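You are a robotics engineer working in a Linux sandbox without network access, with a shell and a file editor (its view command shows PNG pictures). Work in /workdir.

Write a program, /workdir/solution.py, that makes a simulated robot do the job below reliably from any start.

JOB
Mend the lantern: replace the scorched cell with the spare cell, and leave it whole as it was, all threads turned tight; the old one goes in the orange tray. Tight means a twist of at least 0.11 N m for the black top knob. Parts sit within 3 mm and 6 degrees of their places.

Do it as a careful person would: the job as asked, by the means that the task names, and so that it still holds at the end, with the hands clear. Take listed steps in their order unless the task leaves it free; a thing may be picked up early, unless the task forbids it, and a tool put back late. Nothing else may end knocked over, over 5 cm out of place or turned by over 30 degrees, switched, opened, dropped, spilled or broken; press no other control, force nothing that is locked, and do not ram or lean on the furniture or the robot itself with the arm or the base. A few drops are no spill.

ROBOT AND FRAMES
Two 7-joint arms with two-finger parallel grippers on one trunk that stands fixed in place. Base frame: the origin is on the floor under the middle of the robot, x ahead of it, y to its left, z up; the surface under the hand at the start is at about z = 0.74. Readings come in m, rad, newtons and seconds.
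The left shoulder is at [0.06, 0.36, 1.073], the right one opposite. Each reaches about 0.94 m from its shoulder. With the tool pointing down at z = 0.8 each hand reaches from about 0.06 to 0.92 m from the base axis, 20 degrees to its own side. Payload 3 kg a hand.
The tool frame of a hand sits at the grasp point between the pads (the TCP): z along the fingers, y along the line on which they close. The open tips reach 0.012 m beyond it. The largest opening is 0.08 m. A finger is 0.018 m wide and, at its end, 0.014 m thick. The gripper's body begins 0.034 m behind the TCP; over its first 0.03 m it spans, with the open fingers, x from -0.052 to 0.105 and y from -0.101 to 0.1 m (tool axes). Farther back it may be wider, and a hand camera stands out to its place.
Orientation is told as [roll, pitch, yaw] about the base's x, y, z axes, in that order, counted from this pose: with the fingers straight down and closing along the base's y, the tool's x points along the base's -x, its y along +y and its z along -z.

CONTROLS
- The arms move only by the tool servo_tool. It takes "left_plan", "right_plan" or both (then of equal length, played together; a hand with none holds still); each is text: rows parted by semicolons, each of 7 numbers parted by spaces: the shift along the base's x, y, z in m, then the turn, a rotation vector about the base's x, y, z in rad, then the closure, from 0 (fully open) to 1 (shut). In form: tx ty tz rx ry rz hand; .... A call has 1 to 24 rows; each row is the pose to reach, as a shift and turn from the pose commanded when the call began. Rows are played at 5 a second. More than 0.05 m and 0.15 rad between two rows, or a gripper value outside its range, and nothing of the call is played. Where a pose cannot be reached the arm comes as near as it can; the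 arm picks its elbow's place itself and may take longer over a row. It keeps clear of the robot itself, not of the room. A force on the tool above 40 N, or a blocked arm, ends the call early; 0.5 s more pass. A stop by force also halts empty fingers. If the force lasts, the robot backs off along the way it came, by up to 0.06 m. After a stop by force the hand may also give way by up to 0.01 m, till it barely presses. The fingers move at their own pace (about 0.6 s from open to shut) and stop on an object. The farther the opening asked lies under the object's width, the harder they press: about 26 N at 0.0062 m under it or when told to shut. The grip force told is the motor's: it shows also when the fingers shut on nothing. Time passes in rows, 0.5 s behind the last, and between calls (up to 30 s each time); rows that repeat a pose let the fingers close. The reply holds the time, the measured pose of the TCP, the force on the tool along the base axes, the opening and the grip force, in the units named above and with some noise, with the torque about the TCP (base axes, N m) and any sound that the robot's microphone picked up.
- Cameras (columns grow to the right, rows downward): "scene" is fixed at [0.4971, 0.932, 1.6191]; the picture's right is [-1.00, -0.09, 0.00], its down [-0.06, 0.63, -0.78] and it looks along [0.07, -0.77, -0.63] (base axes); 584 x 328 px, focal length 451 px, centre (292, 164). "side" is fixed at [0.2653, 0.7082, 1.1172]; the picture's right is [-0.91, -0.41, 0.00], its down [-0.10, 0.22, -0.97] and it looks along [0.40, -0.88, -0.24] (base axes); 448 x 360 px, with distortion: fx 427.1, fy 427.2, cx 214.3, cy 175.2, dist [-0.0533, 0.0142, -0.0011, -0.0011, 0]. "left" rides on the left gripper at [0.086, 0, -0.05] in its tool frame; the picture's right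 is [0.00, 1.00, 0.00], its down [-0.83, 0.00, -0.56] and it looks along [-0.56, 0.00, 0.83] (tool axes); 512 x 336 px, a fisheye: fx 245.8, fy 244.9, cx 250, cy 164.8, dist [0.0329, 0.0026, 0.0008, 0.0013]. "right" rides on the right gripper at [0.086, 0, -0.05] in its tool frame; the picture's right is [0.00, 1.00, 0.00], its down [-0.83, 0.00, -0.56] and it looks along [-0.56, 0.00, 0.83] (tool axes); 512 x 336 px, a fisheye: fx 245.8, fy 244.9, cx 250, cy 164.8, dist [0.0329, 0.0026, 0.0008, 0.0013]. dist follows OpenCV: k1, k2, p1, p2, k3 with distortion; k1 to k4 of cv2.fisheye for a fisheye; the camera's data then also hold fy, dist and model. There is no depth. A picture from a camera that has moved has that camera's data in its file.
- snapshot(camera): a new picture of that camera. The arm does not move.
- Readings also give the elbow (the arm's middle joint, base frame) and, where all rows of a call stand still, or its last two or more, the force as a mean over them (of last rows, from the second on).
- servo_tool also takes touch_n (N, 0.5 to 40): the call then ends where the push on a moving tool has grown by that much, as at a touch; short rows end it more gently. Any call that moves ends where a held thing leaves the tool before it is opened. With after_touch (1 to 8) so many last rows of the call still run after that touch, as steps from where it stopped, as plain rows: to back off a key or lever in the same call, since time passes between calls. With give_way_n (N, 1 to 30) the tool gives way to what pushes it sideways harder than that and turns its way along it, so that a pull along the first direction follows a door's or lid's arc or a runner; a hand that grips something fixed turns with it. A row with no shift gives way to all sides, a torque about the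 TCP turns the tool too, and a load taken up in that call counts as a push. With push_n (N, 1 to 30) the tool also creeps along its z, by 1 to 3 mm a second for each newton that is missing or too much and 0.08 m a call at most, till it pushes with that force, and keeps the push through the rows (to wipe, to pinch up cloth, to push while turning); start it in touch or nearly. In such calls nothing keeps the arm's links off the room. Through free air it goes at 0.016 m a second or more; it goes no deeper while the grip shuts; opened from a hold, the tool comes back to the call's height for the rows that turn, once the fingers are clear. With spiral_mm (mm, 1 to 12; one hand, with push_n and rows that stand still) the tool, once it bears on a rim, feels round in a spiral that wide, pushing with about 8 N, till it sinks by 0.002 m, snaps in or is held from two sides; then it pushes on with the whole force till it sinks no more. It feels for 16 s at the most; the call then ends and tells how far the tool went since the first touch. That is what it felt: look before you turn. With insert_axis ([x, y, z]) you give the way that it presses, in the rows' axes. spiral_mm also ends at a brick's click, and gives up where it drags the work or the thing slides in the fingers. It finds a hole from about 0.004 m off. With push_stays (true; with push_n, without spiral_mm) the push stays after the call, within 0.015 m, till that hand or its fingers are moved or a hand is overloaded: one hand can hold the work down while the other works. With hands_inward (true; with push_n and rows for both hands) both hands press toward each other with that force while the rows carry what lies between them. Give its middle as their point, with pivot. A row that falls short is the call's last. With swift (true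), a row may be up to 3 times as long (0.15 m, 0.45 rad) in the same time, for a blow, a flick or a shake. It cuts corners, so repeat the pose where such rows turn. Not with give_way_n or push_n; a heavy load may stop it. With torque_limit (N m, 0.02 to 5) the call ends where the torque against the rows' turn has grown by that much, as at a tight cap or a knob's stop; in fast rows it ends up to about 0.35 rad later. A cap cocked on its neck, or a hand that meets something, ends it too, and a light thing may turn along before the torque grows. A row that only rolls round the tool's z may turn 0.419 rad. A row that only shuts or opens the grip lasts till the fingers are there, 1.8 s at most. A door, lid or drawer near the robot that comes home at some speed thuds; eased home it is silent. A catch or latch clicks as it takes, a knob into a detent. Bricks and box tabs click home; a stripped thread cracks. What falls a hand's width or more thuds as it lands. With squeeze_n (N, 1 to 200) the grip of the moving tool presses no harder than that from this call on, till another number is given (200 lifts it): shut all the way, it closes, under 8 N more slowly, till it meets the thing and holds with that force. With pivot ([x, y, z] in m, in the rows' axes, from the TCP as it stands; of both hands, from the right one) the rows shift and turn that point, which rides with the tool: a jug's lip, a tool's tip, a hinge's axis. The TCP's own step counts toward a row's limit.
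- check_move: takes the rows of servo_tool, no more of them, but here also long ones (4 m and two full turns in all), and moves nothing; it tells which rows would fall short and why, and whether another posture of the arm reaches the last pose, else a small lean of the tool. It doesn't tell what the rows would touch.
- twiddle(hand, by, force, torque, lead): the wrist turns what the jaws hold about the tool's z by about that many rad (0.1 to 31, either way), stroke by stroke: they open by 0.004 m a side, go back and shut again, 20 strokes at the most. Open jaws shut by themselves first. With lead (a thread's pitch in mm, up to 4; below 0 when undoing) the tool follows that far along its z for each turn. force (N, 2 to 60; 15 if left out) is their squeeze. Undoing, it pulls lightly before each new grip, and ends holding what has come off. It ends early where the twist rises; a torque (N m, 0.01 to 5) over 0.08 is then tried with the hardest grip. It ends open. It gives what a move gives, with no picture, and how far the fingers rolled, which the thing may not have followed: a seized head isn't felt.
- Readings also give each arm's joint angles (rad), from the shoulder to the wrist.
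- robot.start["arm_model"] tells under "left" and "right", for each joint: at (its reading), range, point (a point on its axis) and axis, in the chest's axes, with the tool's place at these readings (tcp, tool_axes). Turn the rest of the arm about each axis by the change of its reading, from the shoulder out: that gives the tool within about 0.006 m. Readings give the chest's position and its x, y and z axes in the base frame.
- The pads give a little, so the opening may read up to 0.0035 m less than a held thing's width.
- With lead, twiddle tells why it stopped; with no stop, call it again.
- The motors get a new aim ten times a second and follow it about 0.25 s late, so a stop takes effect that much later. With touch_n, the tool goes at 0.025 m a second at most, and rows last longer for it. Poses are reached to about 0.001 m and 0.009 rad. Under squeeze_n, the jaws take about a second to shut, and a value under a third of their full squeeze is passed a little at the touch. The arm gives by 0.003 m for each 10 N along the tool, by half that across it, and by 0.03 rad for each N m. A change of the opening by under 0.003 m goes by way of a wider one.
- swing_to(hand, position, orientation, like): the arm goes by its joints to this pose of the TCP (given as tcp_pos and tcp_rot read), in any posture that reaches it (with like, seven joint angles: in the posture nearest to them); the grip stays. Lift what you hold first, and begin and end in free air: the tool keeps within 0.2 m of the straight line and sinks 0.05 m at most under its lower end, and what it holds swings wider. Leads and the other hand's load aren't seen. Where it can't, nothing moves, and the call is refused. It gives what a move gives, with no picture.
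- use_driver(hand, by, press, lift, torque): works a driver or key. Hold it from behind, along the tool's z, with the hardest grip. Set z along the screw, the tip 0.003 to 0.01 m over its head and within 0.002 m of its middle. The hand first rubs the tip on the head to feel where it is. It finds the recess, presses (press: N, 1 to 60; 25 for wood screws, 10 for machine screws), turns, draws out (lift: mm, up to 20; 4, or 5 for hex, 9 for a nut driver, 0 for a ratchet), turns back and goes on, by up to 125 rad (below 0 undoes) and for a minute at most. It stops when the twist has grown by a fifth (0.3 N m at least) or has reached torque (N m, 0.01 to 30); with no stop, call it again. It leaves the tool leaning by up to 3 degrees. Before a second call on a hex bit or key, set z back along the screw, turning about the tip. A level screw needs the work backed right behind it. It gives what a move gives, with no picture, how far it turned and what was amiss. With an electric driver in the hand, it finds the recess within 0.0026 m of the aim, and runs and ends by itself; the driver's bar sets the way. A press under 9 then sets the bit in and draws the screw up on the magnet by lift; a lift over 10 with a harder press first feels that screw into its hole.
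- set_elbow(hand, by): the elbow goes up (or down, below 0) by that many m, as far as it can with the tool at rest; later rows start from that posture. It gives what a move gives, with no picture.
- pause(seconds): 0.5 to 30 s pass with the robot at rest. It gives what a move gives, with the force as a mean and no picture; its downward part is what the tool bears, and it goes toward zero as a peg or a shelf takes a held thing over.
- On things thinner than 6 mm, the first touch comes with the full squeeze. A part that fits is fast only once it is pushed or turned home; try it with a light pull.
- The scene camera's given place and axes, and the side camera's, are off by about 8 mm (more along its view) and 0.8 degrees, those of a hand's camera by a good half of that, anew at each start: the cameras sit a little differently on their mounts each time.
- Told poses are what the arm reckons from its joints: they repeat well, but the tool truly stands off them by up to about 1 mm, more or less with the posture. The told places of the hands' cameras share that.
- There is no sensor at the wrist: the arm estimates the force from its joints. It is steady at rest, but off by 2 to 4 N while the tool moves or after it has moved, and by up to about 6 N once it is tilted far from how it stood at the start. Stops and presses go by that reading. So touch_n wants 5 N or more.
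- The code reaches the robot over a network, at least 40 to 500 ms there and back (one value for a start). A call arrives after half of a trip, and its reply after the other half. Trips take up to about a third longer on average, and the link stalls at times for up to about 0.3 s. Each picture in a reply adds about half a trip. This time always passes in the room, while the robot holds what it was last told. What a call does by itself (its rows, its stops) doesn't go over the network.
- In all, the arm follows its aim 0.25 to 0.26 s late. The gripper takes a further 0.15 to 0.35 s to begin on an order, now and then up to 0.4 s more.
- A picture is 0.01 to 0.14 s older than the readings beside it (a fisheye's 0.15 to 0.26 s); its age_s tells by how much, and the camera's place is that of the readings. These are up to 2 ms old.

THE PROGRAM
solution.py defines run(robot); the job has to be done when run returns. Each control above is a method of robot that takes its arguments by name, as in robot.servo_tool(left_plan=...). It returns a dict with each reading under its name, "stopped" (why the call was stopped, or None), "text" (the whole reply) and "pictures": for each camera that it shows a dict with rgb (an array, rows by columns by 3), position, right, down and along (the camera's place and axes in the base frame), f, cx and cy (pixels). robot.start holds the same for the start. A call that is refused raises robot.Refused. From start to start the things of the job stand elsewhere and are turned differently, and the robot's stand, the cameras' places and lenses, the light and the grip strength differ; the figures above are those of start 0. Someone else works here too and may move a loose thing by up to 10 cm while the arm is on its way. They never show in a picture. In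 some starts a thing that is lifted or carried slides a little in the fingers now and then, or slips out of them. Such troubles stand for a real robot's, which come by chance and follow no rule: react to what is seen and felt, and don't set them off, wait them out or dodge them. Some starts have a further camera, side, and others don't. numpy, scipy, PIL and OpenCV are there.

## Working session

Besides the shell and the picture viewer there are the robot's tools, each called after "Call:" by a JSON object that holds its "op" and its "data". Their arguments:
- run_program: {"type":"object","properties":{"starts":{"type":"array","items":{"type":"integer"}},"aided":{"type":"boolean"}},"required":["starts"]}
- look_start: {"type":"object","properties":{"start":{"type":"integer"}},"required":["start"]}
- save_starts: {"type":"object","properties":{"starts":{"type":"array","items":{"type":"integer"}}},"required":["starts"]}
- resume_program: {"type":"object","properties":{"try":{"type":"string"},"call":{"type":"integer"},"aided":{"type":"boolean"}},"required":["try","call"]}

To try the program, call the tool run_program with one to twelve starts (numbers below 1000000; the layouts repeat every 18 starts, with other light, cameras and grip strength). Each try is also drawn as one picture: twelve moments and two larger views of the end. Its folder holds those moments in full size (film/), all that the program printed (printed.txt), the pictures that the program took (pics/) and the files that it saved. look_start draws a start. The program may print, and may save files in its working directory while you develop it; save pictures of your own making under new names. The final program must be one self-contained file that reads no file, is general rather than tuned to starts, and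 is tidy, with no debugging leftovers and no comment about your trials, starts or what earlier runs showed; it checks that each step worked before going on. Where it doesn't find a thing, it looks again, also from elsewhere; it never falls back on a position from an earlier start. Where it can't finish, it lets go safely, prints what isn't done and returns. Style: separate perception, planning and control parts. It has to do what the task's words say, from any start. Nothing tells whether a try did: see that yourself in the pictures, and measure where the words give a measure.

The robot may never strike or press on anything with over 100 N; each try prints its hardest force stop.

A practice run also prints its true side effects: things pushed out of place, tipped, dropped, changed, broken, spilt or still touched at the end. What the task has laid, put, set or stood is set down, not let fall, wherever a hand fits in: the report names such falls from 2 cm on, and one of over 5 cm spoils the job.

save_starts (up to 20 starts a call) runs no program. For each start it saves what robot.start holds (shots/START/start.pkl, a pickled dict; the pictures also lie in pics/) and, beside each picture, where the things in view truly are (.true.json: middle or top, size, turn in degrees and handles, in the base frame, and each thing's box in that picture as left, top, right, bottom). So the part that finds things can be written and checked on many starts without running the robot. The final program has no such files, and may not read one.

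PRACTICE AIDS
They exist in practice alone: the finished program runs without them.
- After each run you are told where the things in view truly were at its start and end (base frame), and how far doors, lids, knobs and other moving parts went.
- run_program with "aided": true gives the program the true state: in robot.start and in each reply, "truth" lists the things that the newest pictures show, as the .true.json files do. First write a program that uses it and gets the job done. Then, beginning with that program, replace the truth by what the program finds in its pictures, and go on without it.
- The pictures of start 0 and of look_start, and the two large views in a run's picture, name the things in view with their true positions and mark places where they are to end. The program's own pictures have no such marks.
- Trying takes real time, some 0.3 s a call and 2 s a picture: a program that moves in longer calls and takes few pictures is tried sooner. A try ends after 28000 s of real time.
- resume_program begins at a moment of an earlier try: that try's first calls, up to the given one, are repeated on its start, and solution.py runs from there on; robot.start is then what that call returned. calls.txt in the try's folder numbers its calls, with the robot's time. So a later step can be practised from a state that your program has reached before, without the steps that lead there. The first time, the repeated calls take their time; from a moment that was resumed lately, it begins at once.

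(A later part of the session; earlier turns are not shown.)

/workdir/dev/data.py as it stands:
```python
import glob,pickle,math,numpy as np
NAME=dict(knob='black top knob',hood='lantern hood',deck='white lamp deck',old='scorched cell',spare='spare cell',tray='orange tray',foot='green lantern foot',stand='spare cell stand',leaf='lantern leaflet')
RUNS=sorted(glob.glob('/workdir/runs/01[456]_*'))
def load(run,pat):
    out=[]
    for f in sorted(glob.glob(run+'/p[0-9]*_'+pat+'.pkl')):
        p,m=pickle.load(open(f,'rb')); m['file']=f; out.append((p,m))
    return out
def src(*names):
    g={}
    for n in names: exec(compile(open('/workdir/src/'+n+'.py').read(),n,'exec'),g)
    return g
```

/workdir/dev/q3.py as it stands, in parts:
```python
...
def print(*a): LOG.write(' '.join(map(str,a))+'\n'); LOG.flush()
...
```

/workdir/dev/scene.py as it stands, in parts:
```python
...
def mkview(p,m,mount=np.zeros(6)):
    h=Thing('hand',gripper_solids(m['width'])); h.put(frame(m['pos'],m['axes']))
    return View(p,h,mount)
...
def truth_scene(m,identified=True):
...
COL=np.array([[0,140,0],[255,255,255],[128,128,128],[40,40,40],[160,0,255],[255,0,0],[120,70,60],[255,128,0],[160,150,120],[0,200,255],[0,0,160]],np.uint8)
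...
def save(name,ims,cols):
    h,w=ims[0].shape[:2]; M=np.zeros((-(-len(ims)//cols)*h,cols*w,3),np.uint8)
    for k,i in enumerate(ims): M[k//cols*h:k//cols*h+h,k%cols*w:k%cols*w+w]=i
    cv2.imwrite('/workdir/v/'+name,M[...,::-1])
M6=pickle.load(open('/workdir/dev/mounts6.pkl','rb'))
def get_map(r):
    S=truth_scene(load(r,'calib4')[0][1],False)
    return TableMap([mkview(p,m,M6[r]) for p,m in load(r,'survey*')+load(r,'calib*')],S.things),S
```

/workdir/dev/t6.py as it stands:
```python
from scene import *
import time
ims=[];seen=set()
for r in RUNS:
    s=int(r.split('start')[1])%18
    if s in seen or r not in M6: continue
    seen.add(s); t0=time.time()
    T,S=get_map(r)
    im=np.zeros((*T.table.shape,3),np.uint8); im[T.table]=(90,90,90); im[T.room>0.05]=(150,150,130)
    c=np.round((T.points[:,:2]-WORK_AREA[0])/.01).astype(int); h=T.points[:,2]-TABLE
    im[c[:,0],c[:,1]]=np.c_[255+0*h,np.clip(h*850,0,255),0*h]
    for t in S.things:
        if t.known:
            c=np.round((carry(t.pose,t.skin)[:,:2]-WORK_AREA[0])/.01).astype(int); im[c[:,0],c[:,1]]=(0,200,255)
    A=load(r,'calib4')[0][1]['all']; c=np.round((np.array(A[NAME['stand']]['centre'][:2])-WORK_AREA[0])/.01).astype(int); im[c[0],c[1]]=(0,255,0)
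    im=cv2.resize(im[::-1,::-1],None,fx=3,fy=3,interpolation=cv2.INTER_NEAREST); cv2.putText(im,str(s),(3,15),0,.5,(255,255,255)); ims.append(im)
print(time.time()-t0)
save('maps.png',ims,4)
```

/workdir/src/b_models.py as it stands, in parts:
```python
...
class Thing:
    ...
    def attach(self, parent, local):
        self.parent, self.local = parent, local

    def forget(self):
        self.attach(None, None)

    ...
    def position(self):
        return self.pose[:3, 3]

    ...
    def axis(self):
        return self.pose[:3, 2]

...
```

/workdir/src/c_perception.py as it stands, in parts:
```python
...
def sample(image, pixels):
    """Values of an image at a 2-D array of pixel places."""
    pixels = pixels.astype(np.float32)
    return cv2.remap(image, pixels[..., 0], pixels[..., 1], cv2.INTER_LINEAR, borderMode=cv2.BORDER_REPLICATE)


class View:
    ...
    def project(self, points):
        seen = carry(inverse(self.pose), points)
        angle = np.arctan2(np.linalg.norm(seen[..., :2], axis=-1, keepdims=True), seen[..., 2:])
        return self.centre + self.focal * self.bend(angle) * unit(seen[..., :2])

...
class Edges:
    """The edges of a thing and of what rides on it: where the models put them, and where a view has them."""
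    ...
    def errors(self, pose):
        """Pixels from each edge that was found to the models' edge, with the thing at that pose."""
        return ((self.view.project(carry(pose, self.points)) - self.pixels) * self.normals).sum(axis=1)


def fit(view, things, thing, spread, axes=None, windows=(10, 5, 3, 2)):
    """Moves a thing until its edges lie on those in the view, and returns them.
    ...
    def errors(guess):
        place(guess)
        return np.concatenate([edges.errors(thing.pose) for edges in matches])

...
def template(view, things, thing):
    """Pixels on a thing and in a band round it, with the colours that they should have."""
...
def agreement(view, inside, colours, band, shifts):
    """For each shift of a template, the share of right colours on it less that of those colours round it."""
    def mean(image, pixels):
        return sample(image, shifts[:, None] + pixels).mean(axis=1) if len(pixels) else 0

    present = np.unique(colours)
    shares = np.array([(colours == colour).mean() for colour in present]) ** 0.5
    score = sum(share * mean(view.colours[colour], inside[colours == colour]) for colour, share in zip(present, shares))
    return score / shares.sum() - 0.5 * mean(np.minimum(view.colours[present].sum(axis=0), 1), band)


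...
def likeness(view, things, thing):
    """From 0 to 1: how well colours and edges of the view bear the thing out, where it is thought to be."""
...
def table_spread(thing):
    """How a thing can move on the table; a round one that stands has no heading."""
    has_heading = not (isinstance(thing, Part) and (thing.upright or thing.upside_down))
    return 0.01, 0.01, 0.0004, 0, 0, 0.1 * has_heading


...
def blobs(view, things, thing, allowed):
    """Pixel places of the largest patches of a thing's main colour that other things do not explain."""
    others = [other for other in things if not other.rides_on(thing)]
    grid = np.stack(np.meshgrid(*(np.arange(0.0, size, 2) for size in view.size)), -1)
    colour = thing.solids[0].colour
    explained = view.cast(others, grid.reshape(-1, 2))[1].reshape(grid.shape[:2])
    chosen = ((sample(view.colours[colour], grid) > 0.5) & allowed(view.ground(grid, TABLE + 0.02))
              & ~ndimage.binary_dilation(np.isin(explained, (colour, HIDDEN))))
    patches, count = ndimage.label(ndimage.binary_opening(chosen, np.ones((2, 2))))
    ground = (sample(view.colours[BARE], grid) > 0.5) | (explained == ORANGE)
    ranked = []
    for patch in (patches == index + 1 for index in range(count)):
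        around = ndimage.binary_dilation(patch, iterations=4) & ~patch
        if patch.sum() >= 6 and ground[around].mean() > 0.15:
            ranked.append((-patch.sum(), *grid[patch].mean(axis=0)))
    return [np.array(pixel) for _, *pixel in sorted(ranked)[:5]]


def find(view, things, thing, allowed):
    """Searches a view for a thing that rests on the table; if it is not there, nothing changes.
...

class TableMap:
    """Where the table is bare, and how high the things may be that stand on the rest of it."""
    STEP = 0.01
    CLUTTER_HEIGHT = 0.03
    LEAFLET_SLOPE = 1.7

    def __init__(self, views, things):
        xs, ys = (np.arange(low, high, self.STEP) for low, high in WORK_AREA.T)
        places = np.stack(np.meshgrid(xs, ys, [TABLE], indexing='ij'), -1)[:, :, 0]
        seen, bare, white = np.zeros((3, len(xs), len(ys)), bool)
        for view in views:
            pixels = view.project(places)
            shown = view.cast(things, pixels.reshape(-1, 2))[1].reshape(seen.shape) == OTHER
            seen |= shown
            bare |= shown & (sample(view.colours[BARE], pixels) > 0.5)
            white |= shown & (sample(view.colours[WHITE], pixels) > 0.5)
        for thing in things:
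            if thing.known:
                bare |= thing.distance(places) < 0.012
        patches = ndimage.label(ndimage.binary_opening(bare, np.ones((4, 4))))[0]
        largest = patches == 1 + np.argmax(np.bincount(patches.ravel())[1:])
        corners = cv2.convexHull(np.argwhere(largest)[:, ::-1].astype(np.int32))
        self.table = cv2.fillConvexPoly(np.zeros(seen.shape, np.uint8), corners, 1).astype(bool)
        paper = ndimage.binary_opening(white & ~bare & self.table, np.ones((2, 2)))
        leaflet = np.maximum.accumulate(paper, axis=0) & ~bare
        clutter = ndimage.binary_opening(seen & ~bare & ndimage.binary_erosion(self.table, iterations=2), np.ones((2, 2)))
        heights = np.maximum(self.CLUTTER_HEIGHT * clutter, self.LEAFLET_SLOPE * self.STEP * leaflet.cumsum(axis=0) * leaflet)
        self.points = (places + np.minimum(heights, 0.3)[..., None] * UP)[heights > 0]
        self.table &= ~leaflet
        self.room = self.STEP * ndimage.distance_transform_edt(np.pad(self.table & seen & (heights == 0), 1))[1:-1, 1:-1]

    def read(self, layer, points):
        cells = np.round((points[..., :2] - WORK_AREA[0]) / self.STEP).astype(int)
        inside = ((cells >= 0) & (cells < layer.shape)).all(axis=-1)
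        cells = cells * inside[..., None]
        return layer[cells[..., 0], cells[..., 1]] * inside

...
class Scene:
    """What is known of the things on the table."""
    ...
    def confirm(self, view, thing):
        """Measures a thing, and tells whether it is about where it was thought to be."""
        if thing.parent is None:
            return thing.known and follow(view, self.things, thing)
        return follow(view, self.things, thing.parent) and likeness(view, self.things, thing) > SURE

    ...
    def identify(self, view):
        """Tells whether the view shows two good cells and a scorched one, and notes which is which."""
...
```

View /workdir/v/maps.png

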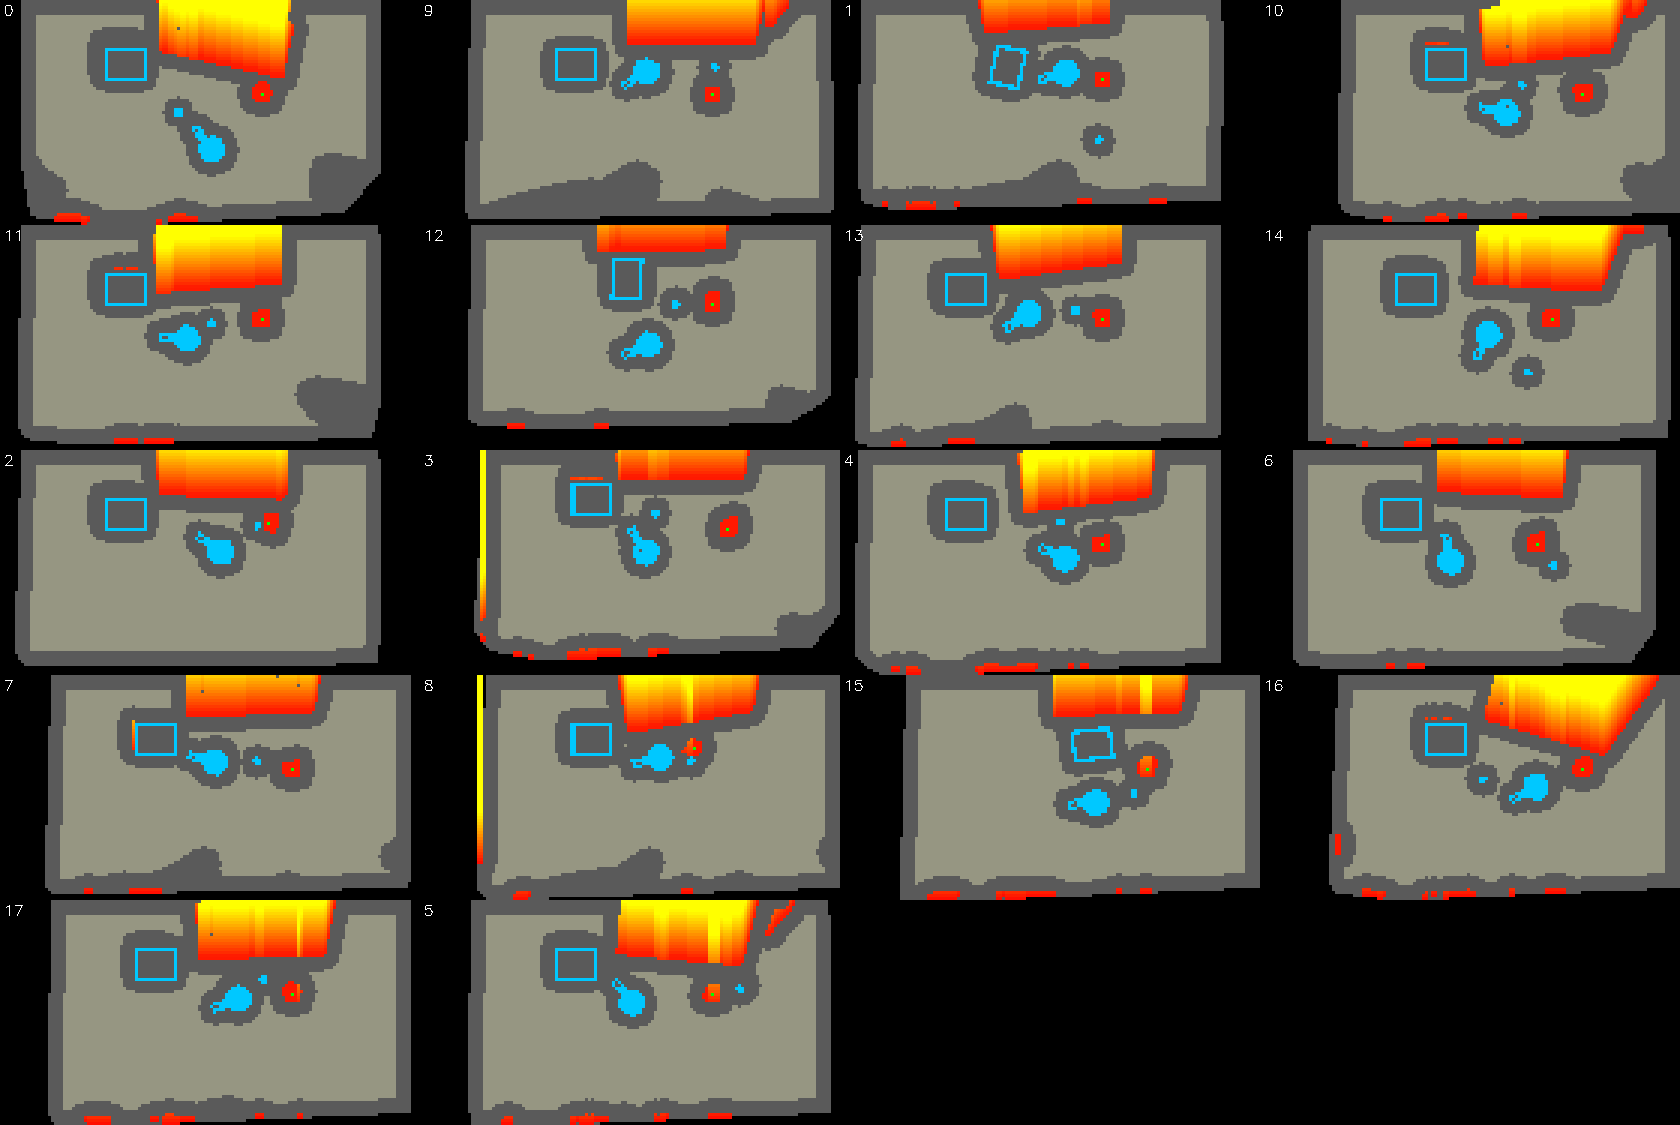

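```bash
cd /workdir && python3 - <<'E'
def sub(f,a,b,n=1):
    s=open(f).read(); assert s.count(a)>=1,(f,a); s=s.replace(a,b) if n==0 else s.replace(a,b,n); open(f,'w').write(s)
C='/workdir/src/c_perception.py'
sub(C,'''        patches = ndimage.label(ndimage.binary_opening(bare, np.ones((4, 4))))[0]
        largest = patches == 1 + np.argmax(np.bincount(patches.ravel())[1:])
        corners = cv2.convexHull(np.argwhere(largest)[:, ::-1].astype(np.int32))
''','''        corners = cv2.convexHull(np.argwhere(largest_patch(bare, 4))[:, ::-1].astype(np.int32))
''')
sub(C,'''        paper = ndimage.binary_opening(white & ~bare & self.table, np.ones((2, 2)))
''','''        paper = largest_patch(ndimage.binary_closing(white, np.ones((3, 3))) & ~bare & self.table, 3)
''')
sub(C,"< 0.012\n","< 0.015\n")
sub(C,'''class TableMap:''','''def largest_patch(mask, least_width):
    patches = ndimage.label(ndimage.binary_opening(mask, np.ones((least_width, least_width))))[0]
    return patches == 1 + np.argmax(np.bincount(patches.ravel(), minlength=2)[1:])


class TableMap:''')
E
cat > dev/t4.py <<'E'
from scene import *
import time
def one(r):
    out=[]; Tm,_=get_map(r)
    def tst(v,S,t,P,tag):
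        t0=time.time(); keep=t.parent,t.local; t.forget()
        ok=find(v,S.things,t,S.possible)
        if ok:
            lk=likeness(v,S.things,t); e=np.linalg.norm(t.middle-P)*1e3 if P is not None else -1
            out.append((tag,r[-11:],round(lk,2),round(e,1),round(math.degrees(math.acos(min(1,t.axis[2])))),round(math.degrees(t.yaw)),t.position.round(2)[:2].tolist(),time.time()-t0))
        else: out.append((tag,r[-11:],0,None,0,0,0,time.time()-t0))
        t.attach(*keep)
    for p,m in load(r,'survey*'):
        S=truth_scene(load(r,'calib4')[0][1],False); v=mkview(p,m)
        P={k:getattr(S,k).middle for k in('foot','spare','tray')}; S.spare.forget(); S.tray.forget()
        tst(v,S,S.foot,P['foot'],'lantern'); v=mkview(p,m,M6[r])
        for k in('spare','tray'): tst(v,S,getattr(S,k),P[k],k)
    for p,m in load(r,'survey1')+load(r,'calib2'):
        S=truth_scene(load(r,'calib4')[0][1],False); v=mkview(p,m,M6[r]); S.map=Tm
        for k in('knob','hood','deck','old'):
            t=getattr(Scene(),k); t.forget(); S.cells.append(t); tst(v,S,t,None,'false_'+k); S.cells.pop()
    for p,m in load(r,'overview'):
        S=truth_scene(m); v=mkview(p,m,M6[r]); S.map=Tm
        for k in('knob','hood','deck','spare'): t=getattr(S,k); tst(v,S,t,t.middle,'ov_'+k)
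    for p,m in load(r,'lost*')+load(r,'tray_done'):
        S=truth_scene(m); v=mkview(p,m,M6[r] if m['side']=='right' else np.zeros(6)); S.map=Tm
        if not S.old.known and (m['truth'] and 'lost' in m['file'] and m['all'][NAME['old']]['centre'][2]<.75 or 'done' in m['file']): tst(v,S,S.old,np.array(m['all'][NAME['old']]['centre']),'lying_'+m['file'][-8:-4]+m['side'])
    for p,m in load(r,'cells'):
        S=truth_scene(m,False); v=mkview(p,m,M6[r]); f=S.confirm(v,S.foot); ok=S.identify(v)
        out.append(('identify',r[-11:],f*1.,(0 if S.old.seat is SLOTS[2] else 99) if ok else None,0,0,0,0))
    return out
if __name__=='__main__':
    from multiprocessing import Pool
    with Pool(2) as pool: R=sum(pool.map(one,[r for r in RUNS if r in M6][:22]),[])
    for tag in dict.fromkeys(x[0] for x in R):
        X=[x for x in R if x[0]==tag]; g=[x for x in X if x[3] is not None]
        print(tag,len(g),'/',len(X),'time %.1f'%np.mean([x[-1] for x in X]),'lk',np.percentile([x[2] for x in g],[0,10,50]).round(2) if g else '','err',np.percentile([x[3] for x in g],[50,90,100]).round(1) if g else '')
        for x in g:
            if x[3]<0 or x[3]>15 or (not tag.startswith('ly') and x[4]): print('    ',x[1:-1])
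        if not tag.startswith('false'): print('     missed',[x[1][-7:] for x in X if x[3] is None])
E
cd dev && OMP_NUM_THREADS=1 python3 t6.py && time OMP_NUM_THREADS=1 python3 t4.py
```

```text
0.6415162086486816
lantern 44 / 44 time 1.2 lk [0.73 0.78 0.83] err [ 5.6 10.4 14.3]
     missed []
spare 37 / 44 time 0.2 lk [0.53 0.57 0.65] err [ 1.3  2.4 35.8]
     ('/014_start9', 0.76, np.float64(35.8), 90, -57, [0.82, -0.38])
     ('016_start15', 0.75, np.float64(25.6), 90, 91, [0.66, -0.41])
     missed ['_start1', 'start14', 'start14', 'start15', 'start17', 'start19', 'start20']
tray 44 / 44 time 0.3 lk [0.67 0.72 0.78] err [ 1.7  4.8 14.6]
     missed []
false_knob 4 / 44 time 0.2 lk [0.52 0.53 0.57] err [-1. -1. -1.]
     ('016_start14', 0.61, -1, 90, 117, [0.33, -0.28])
     ('016_start15', 0.58, -1, 0, 0, [0.32, -0.32])
     ('016_start16', 0.56, -1, 0, 0, [0.32, -0.31])
     ('016_start20', 0.52, -1, 0, 0, [0.32, 0.31])
false_hood 0 / 44 time 0.4 lk  err 
false_deck 0 / 44 time 0.3 lk  err 
false_old 0 / 44 time 0.1 lk  err 
lying_doneleft 6 / 7 time 0.3 lk [0.78 0.78 0.84] err [6.  7.1 7.3]
     missed ['_start0']
identify 22 / 22 time 0.0 lk [1. 1. 1.] err [0. 0. 0.]
     missed []
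lying_doneright 12 / 12 time 0.3 lk [0.67 0.68 0.74] err [ 4.2 18.9 20.7]
     ('/014_start9', 0.69, np.float64(20.7), 180, 180, [0.82, 0.07])
     ('/015_start1', 0.67, np.float64(20.5), 180, 180, [0.82, 0.03])
     missed []
lying_ost0left 3 / 3 time 0.4 lk [0.78 0.78 0.79] err [3.9 4.1 4.1]
     missed []
lying_ost1left 3 / 3 time 0.4 lk [0.76 0.77 0.81] err [5.5 8.1 8.7]
     missed []
ov_knob 7 / 7 time 0.5 lk [0.87 0.89 0.91] err [1.2 1.5 1.6]
     missed []
ov_hood 7 / 7 time 1.2 lk [0.84 0.86 0.9 ] err [1.4 2.5 2.7]
     missed []
ov_deck 7 / 7 time 0.7 lk [0.77 0.78 0.83] err [0.7 1.4 1.5]
     missed []
ov_spare 6 / 7 time 0.3 lk [0.55 0.58 0.64] err [1.3 2.1 2.7]
     missed ['start14']
real	1m34.517s
user	2m58.953s
sys	0m0.818s
```

```bash
cd /workdir && python3 - <<'E'
def sub(f,a,b,n=1):
    s=open(f).read(); assert s.count(a)>=1,(f,a); s=s.replace(a,b) if n==0 else s.replace(a,b,n); open(f,'w').write(s)
C='/workdir/src/c_perception.py'
sub(C,"    colour = thing.solids[0].colour\n","    colours = list({solid.colour for solid in thing.solids} - {WHITE})\n")
sub(C,"sample(view.colours[colour], grid) > 0.5) & allowed","sample(view.colours[colours].sum(axis=0), grid) > 0.5) & allowed")
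sub(C,"np.isin(explained, (colour, HIDDEN))","np.isin(explained, colours + [HIDDEN])")
sub(C,"patches of a thing's main colour that","patches of a thing's colours that")
sub(C,"        self.table = cv2.fillConvexPoly(np.zeros(seen.shape, np.uint8), corners, 1).astype(bool)\n","        self.table = ndimage.binary_erosion(cv2.fillConvexPoly(np.zeros(seen.shape, np.uint8), corners, 1), iterations=3)\n")
sub(C,"seen & ~bare & ndimage.binary_erosion(self.table, iterations=2), ","seen & ~bare & self.table, ")
E
cat > dev/t7.py <<'E'
from scene import *
ims=[]
for r in [r for r in RUNS if r in M6][:12]:
  for p,m in load(r,'survey0')+load(r,'spare_hover'):
    S=truth_scene(load(r,'calib4')[0][1],False) if 'surv' in m['file'] else truth_scene(m); v=mkview(p,m,M6[r]); t=S.spare
    fit(v,S.things,t,table_spread(t))
    ins,col,band=template(v,S.things,t); e=Edges(v,S.things,t,2)
    if len(ins)<12: continue
    print(r[-8:],m['file'][-9:-4],{int(c):(int((col==c).sum()),round(float(sample(v.colours[c],ins[col==c][None]).mean()),2)) for c in np.unique(col)},'band %.2f'%sample(np.minimum(1,v.colours[np.unique(col)].sum(0)),band[None]).mean(),'edges',e.expected,len(e.points),(abs(e.errors(t.pose))<1.3).sum(),'lk %.2f'%likeness(v,S.things,t))
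    if 'surv' in m['file']:
        c=v.project(t.middle).astype(int); a=np.pad(np.clip(v.rgb,0,255).astype(np.uint8),((30,30),(30,30),(0,0)))[c[1]:c[1]+60,c[0]:c[0]+60]; b=np.pad(COL[v.colours.argmax(0)],((30,30),(30,30),(0,0)))[c[1]:c[1]+60,c[0]:c[0]+60]
        ims+=[cv2.resize(x,None,fx=4,fy=4,interpolation=0) for x in(a,b)]
save('sp.png',ims,8)
E
cd dev && OMP_NUM_THREADS=1 python3 t7.py
```

```text
4_start0 rvey0 {1: (27, 0.74), 4: (183, 0.69), 5: (62, 0.42)} band 0.27 edges 45 45 45 lk 0.69
4_start0 hover {1: (37, 0.83), 4: (600, 0.92), 5: (176, 0.8)} band 0.32 edges 214 202 194 lk 0.80
4_start9 rvey0 {1: (31, 0.67), 4: (159, 0.66), 5: (54, 0.26)} band 0.37 edges 51 48 48 lk 0.59
4_start9 hover {1: (41, 0.76), 4: (596, 0.88), 5: (175, 0.76)} band 0.38 edges 201 191 189 lk 0.78
5_start1 rvey0 {1: (72, 0.82), 4: (99, 0.27), 5: (80, 0.11)} band 0.31 edges 53 34 18 lk 0.28
5_start1 hover {1: (41, 0.77), 4: (599, 0.91), 5: (172, 0.82)} band 0.18 edges 198 195 194 lk 0.87
_start10 rvey0 {1: (38, 0.74), 4: (165, 0.52), 5: (73, 0.22)} band 0.25 edges 56 48 44 lk 0.53
_start10 hover {1: (35, 0.86), 4: (620, 0.82), 5: (184, 0.75)} band 0.13 edges 203 190 188 lk 0.83
_start11 rvey0 {1: (35, 0.69), 4: (178, 0.69), 5: (67, 0.41)} band 0.30 edges 55 52 52 lk 0.66
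_start11 hover {1: (40, 0.77), 4: (642, 0.85), 5: (186, 0.8)} band 0.14 edges 203 191 188 lk 0.84
_start12 rvey0 {1: (34, 0.72), 4: (169, 0.65), 5: (65, 0.41)} band 0.25 edges 56 53 51 lk 0.65
_start12 hover {1: (31, 0.72), 4: (613, 0.88), 5: (171, 0.85)} band 0.14 edges 200 192 190 lk 0.86
_start13 rvey0 {1: (36, 0.71), 4: (175, 0.73), 5: (70, 0.43)} band 0.30 edges 56 54 54 lk 0.68
_start13 hover {1: (35, 0.76), 4: (656, 0.91), 5: (183, 0.83)} band 0.27 edges 212 210 208 lk 0.85
_start14 rvey0 {1: (77, 0.81), 4: (71, 0.08), 5: (82, 0.11)} band 0.23 edges 42 10 10 lk 0.23
_start14 hover {1: (33, 0.69), 4: (615, 0.91), 5: (168, 0.82)} band 0.25 edges 204 191 183 lk 0.81
5_start2 rvey0 {1: (33, 0.69), 4: (161, 0.58), 5: (59, 0.36)} band 0.24 edges 54 51 48 lk 0.61
5_start2 hover {1: (33, 0.82), 4: (627, 0.68), 5: (175, 0.75)} band 0.41 edges 195 154 152 lk 0.63
5_start3 rvey0 {1: (27, 0.66), 4: (163, 0.65), 5: (58, 0.34)} band 0.21 edges 53 51 49 lk 0.65
5_start3 hover {1: (36, 0.79), 4: (635, 0.82), 5: (181, 0.83)} band 0.08 edges 211 190 189 lk 0.83
5_start4 rvey0 {1: (26, 0.73), 4: (169, 0.61), 5: (57, 0.37)} band 0.46 edges 47 47 47 lk 0.57
5_start6 rvey0 {1: (58, 0.77), 4: (133, 0.54), 5: (84, 0.33)} band 0.26 edges 56 53 45 lk 0.57
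```

View /workdir/v/sp.png

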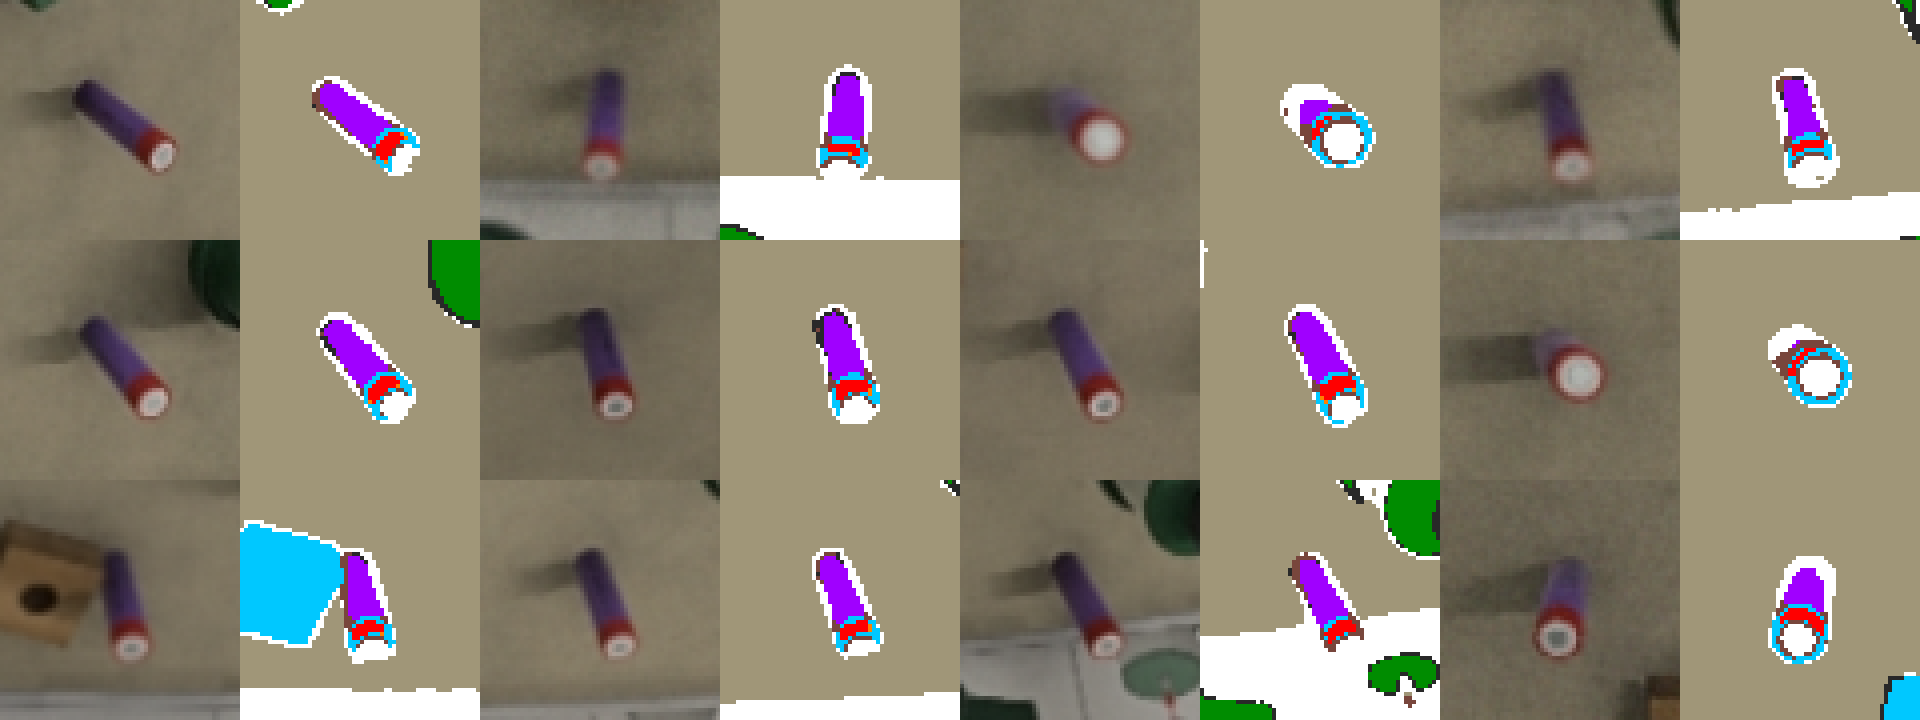

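```bash
cd /workdir && python3 - <<'E'
def sub(f,a,b,n=1):
    s=open(f).read(); assert s.count(a)>=1,(f,a); s=s.replace(a,b) if n==0 else s.replace(a,b,n); open(f,'w').write(s)
C='/workdir/src/c_perception.py'
sub(C,"    return score / shares.sum() - 0.5 * mean(np.minimum(view.colours[present].sum(axis=0), 1), band)\n",
"    telling = present[present != WHITE]  # blurred borders look white\n    return score / shares.sum() - 0.5 * mean(view.colours[telling].sum(axis=0), band)\n")
E
cd dev && time OMP_NUM_THREADS=1 python3 t4.py
```

```text
lantern 44 / 44 time 1.5 lk [0.77 0.8  0.85] err [ 5.6 10.5 14.3]
     missed []
spare 38 / 44 time 0.2 lk [0.59 0.65 0.73] err [1.2 2.2 3.6]
     missed ['_start1', 'start14', 'start14', 'start17', 'start19', 'start20']
tray 44 / 44 time 0.4 lk [0.67 0.72 0.78] err [ 1.7  4.8 14.6]
     missed []
false_knob 0 / 44 time 0.2 lk  err 
false_hood 0 / 44 time 0.2 lk  err 
false_deck 0 / 44 time 0.2 lk  err 
false_old 0 / 44 time 0.2 lk  err 
lying_doneleft 7 / 7 time 1.0 lk [0.62 0.71 0.82] err [6.  7.1 7.3]
     missed []
identify 22 / 22 time 0.0 lk [1. 1. 1.] err [0. 0. 0.]
     missed []
lying_doneright 12 / 12 time 0.6 lk [0.68 0.68 0.74] err [ 4.2  4.5 20.6]
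     ('/015_start1', 0.68, np.float64(20.6), 180, 180, [0.82, 0.03])
     missed []
lying_ost0left 3 / 3 time 0.9 lk [0.78 0.78 0.79] err [3.9 4.1 4.1]
     missed []
lying_ost1left 3 / 3 time 0.8 lk [0.76 0.77 0.81] err [5.5 8.1 8.7]
     missed []
ov_knob 7 / 7 time 0.4 lk [0.87 0.89 0.91] err [1.2 1.5 1.6]
     missed []
ov_hood 7 / 7 time 0.9 lk [0.89 0.9  0.93] err [1.4 2.5 2.7]
     missed []
ov_deck 7 / 7 time 0.5 lk [0.85 0.86 0.91] err [0.7 1.4 1.5]
     missed []
ov_spare 7 / 7 time 0.3 lk [0.58 0.63 0.72] err [1.2 2.  2.7]
     missed []
real	1m41.681s
user	3m15.238s
sys	0m1.026s
```

```bash
cd /workdir && cat dev/t3.py | head -60
```

```text
from scene import *
import time
JOBS=[('knob_hover',['foot']),('un0',['foot']),('un_last',['foot']),('hood_hover',['foot']),('deck_hover',['foot']),('cells',['foot']),('old_hover',['foot']),('old_around',['foot']),('spare_left',['foot']),('hood_on',['foot']),('deck_on',['foot']),('tight0',['foot']),
 ('spare_hover',['spare']),('spare_around',['spare']),('deck_parked',['deck']),('knob_parked',['knob']),('hood_parked',['hood']),('old_parked',['old']),('tray_look',['tray']),
 ('hood_carried',['H:hood']),('knob_carried',['H:knob']),('deck_carried',['H:deck']),('old_lifted',['H:old']),('spare_lifted',['H:spare']),('knob_lifted2',['H:knob']),
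 ('spare_near',['H:spare','foot']),('spare_over',['H:spare','foot']),('deck_over',['H:deck','foot']),('hood_over',['H:hood','foot']),('hood_over2',['H:hood','foot']),('knob_over',['H:knob','foot']),('un_pull',['H:knob','foot'])]
def one(r):
    rng=np.random.default_rng(1); out={}
    L=load(r,'calib*')+load(r,'knob_hover')[:1]; vs=[mkview(p,m) for p,m in L]; T=truth_scene(L[0][1]); f=T['foot']; f.put(frame([.004,-.003,0])@f.pose)
    mount=calibrate(vs,list(T.values()),f)
    for pat,ks in JOBS:
        for p,m in load(r,pat)[:1]:
            if m['side']!='right': continue
            v=mkview(p,m,mount); T=truth_scene(m); th=list(T.values()); es=[]
            for k in ks:
                held=k.startswith('H:'); k=k.split(':')[-1]
                if k not in T: break
                t=T[k]; P=t.pose.copy(); t.put(P@nudge(np.r_[rng.normal(0,.0015-.0008*held,2),-.002*held,0,0,rng.normal(0,.03)]),v.hand if held else None)
                ok=(fit_held if held else follow)(v,th,t); lk=likeness(v,th,t); e=t.position-P[:3,3]; y=v.hand.pose[:3,1]; A=np.array([np.cross(y,UP),y,UP]); es.append(A@e*1e3)
                out[pat,k]=np.r_[es[-1],math.degrees(t.tilt if held else wrap(t.yaw-bearing(P[:3,0]))),lk,ok]
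            if len(es)==2: out[pat,'rel']=np.r_[es[0]-es[1],0,1,1]
    for k,x in out.items():
        if abs(x[3])>4 or abs(x[:2]).max()>3.3: print(r[-11:],k,x.round(1))
    return mount,out
if __name__=='__main__':
    from multiprocessing import Pool
    with Pool(2) as pool: R=pool.map(one,RUNS)
    pickle.dump({r:x[0] for r,x in zip(RUNS,R)},open('/workdir/dev/mounts6.pkl','wb'))
    for key in dict.fromkeys(k for _,o in R for k in o):
        X=np.array([o[key] for _,o in R if key in o]); g=X[X[:,5]>0]
        if not len(g): print(key,'none',X[:,4].round(2)); continue
        print('%-13s %-5s %2d/%2d'%(*key,len(g),len(X)),'mean',g[:,:4].mean(0).round(1),'sd',g[:,:4].std(0).round(1),'lk %.2f %.2f'%(g[:,4].min(),g[:,4].mean()))
```

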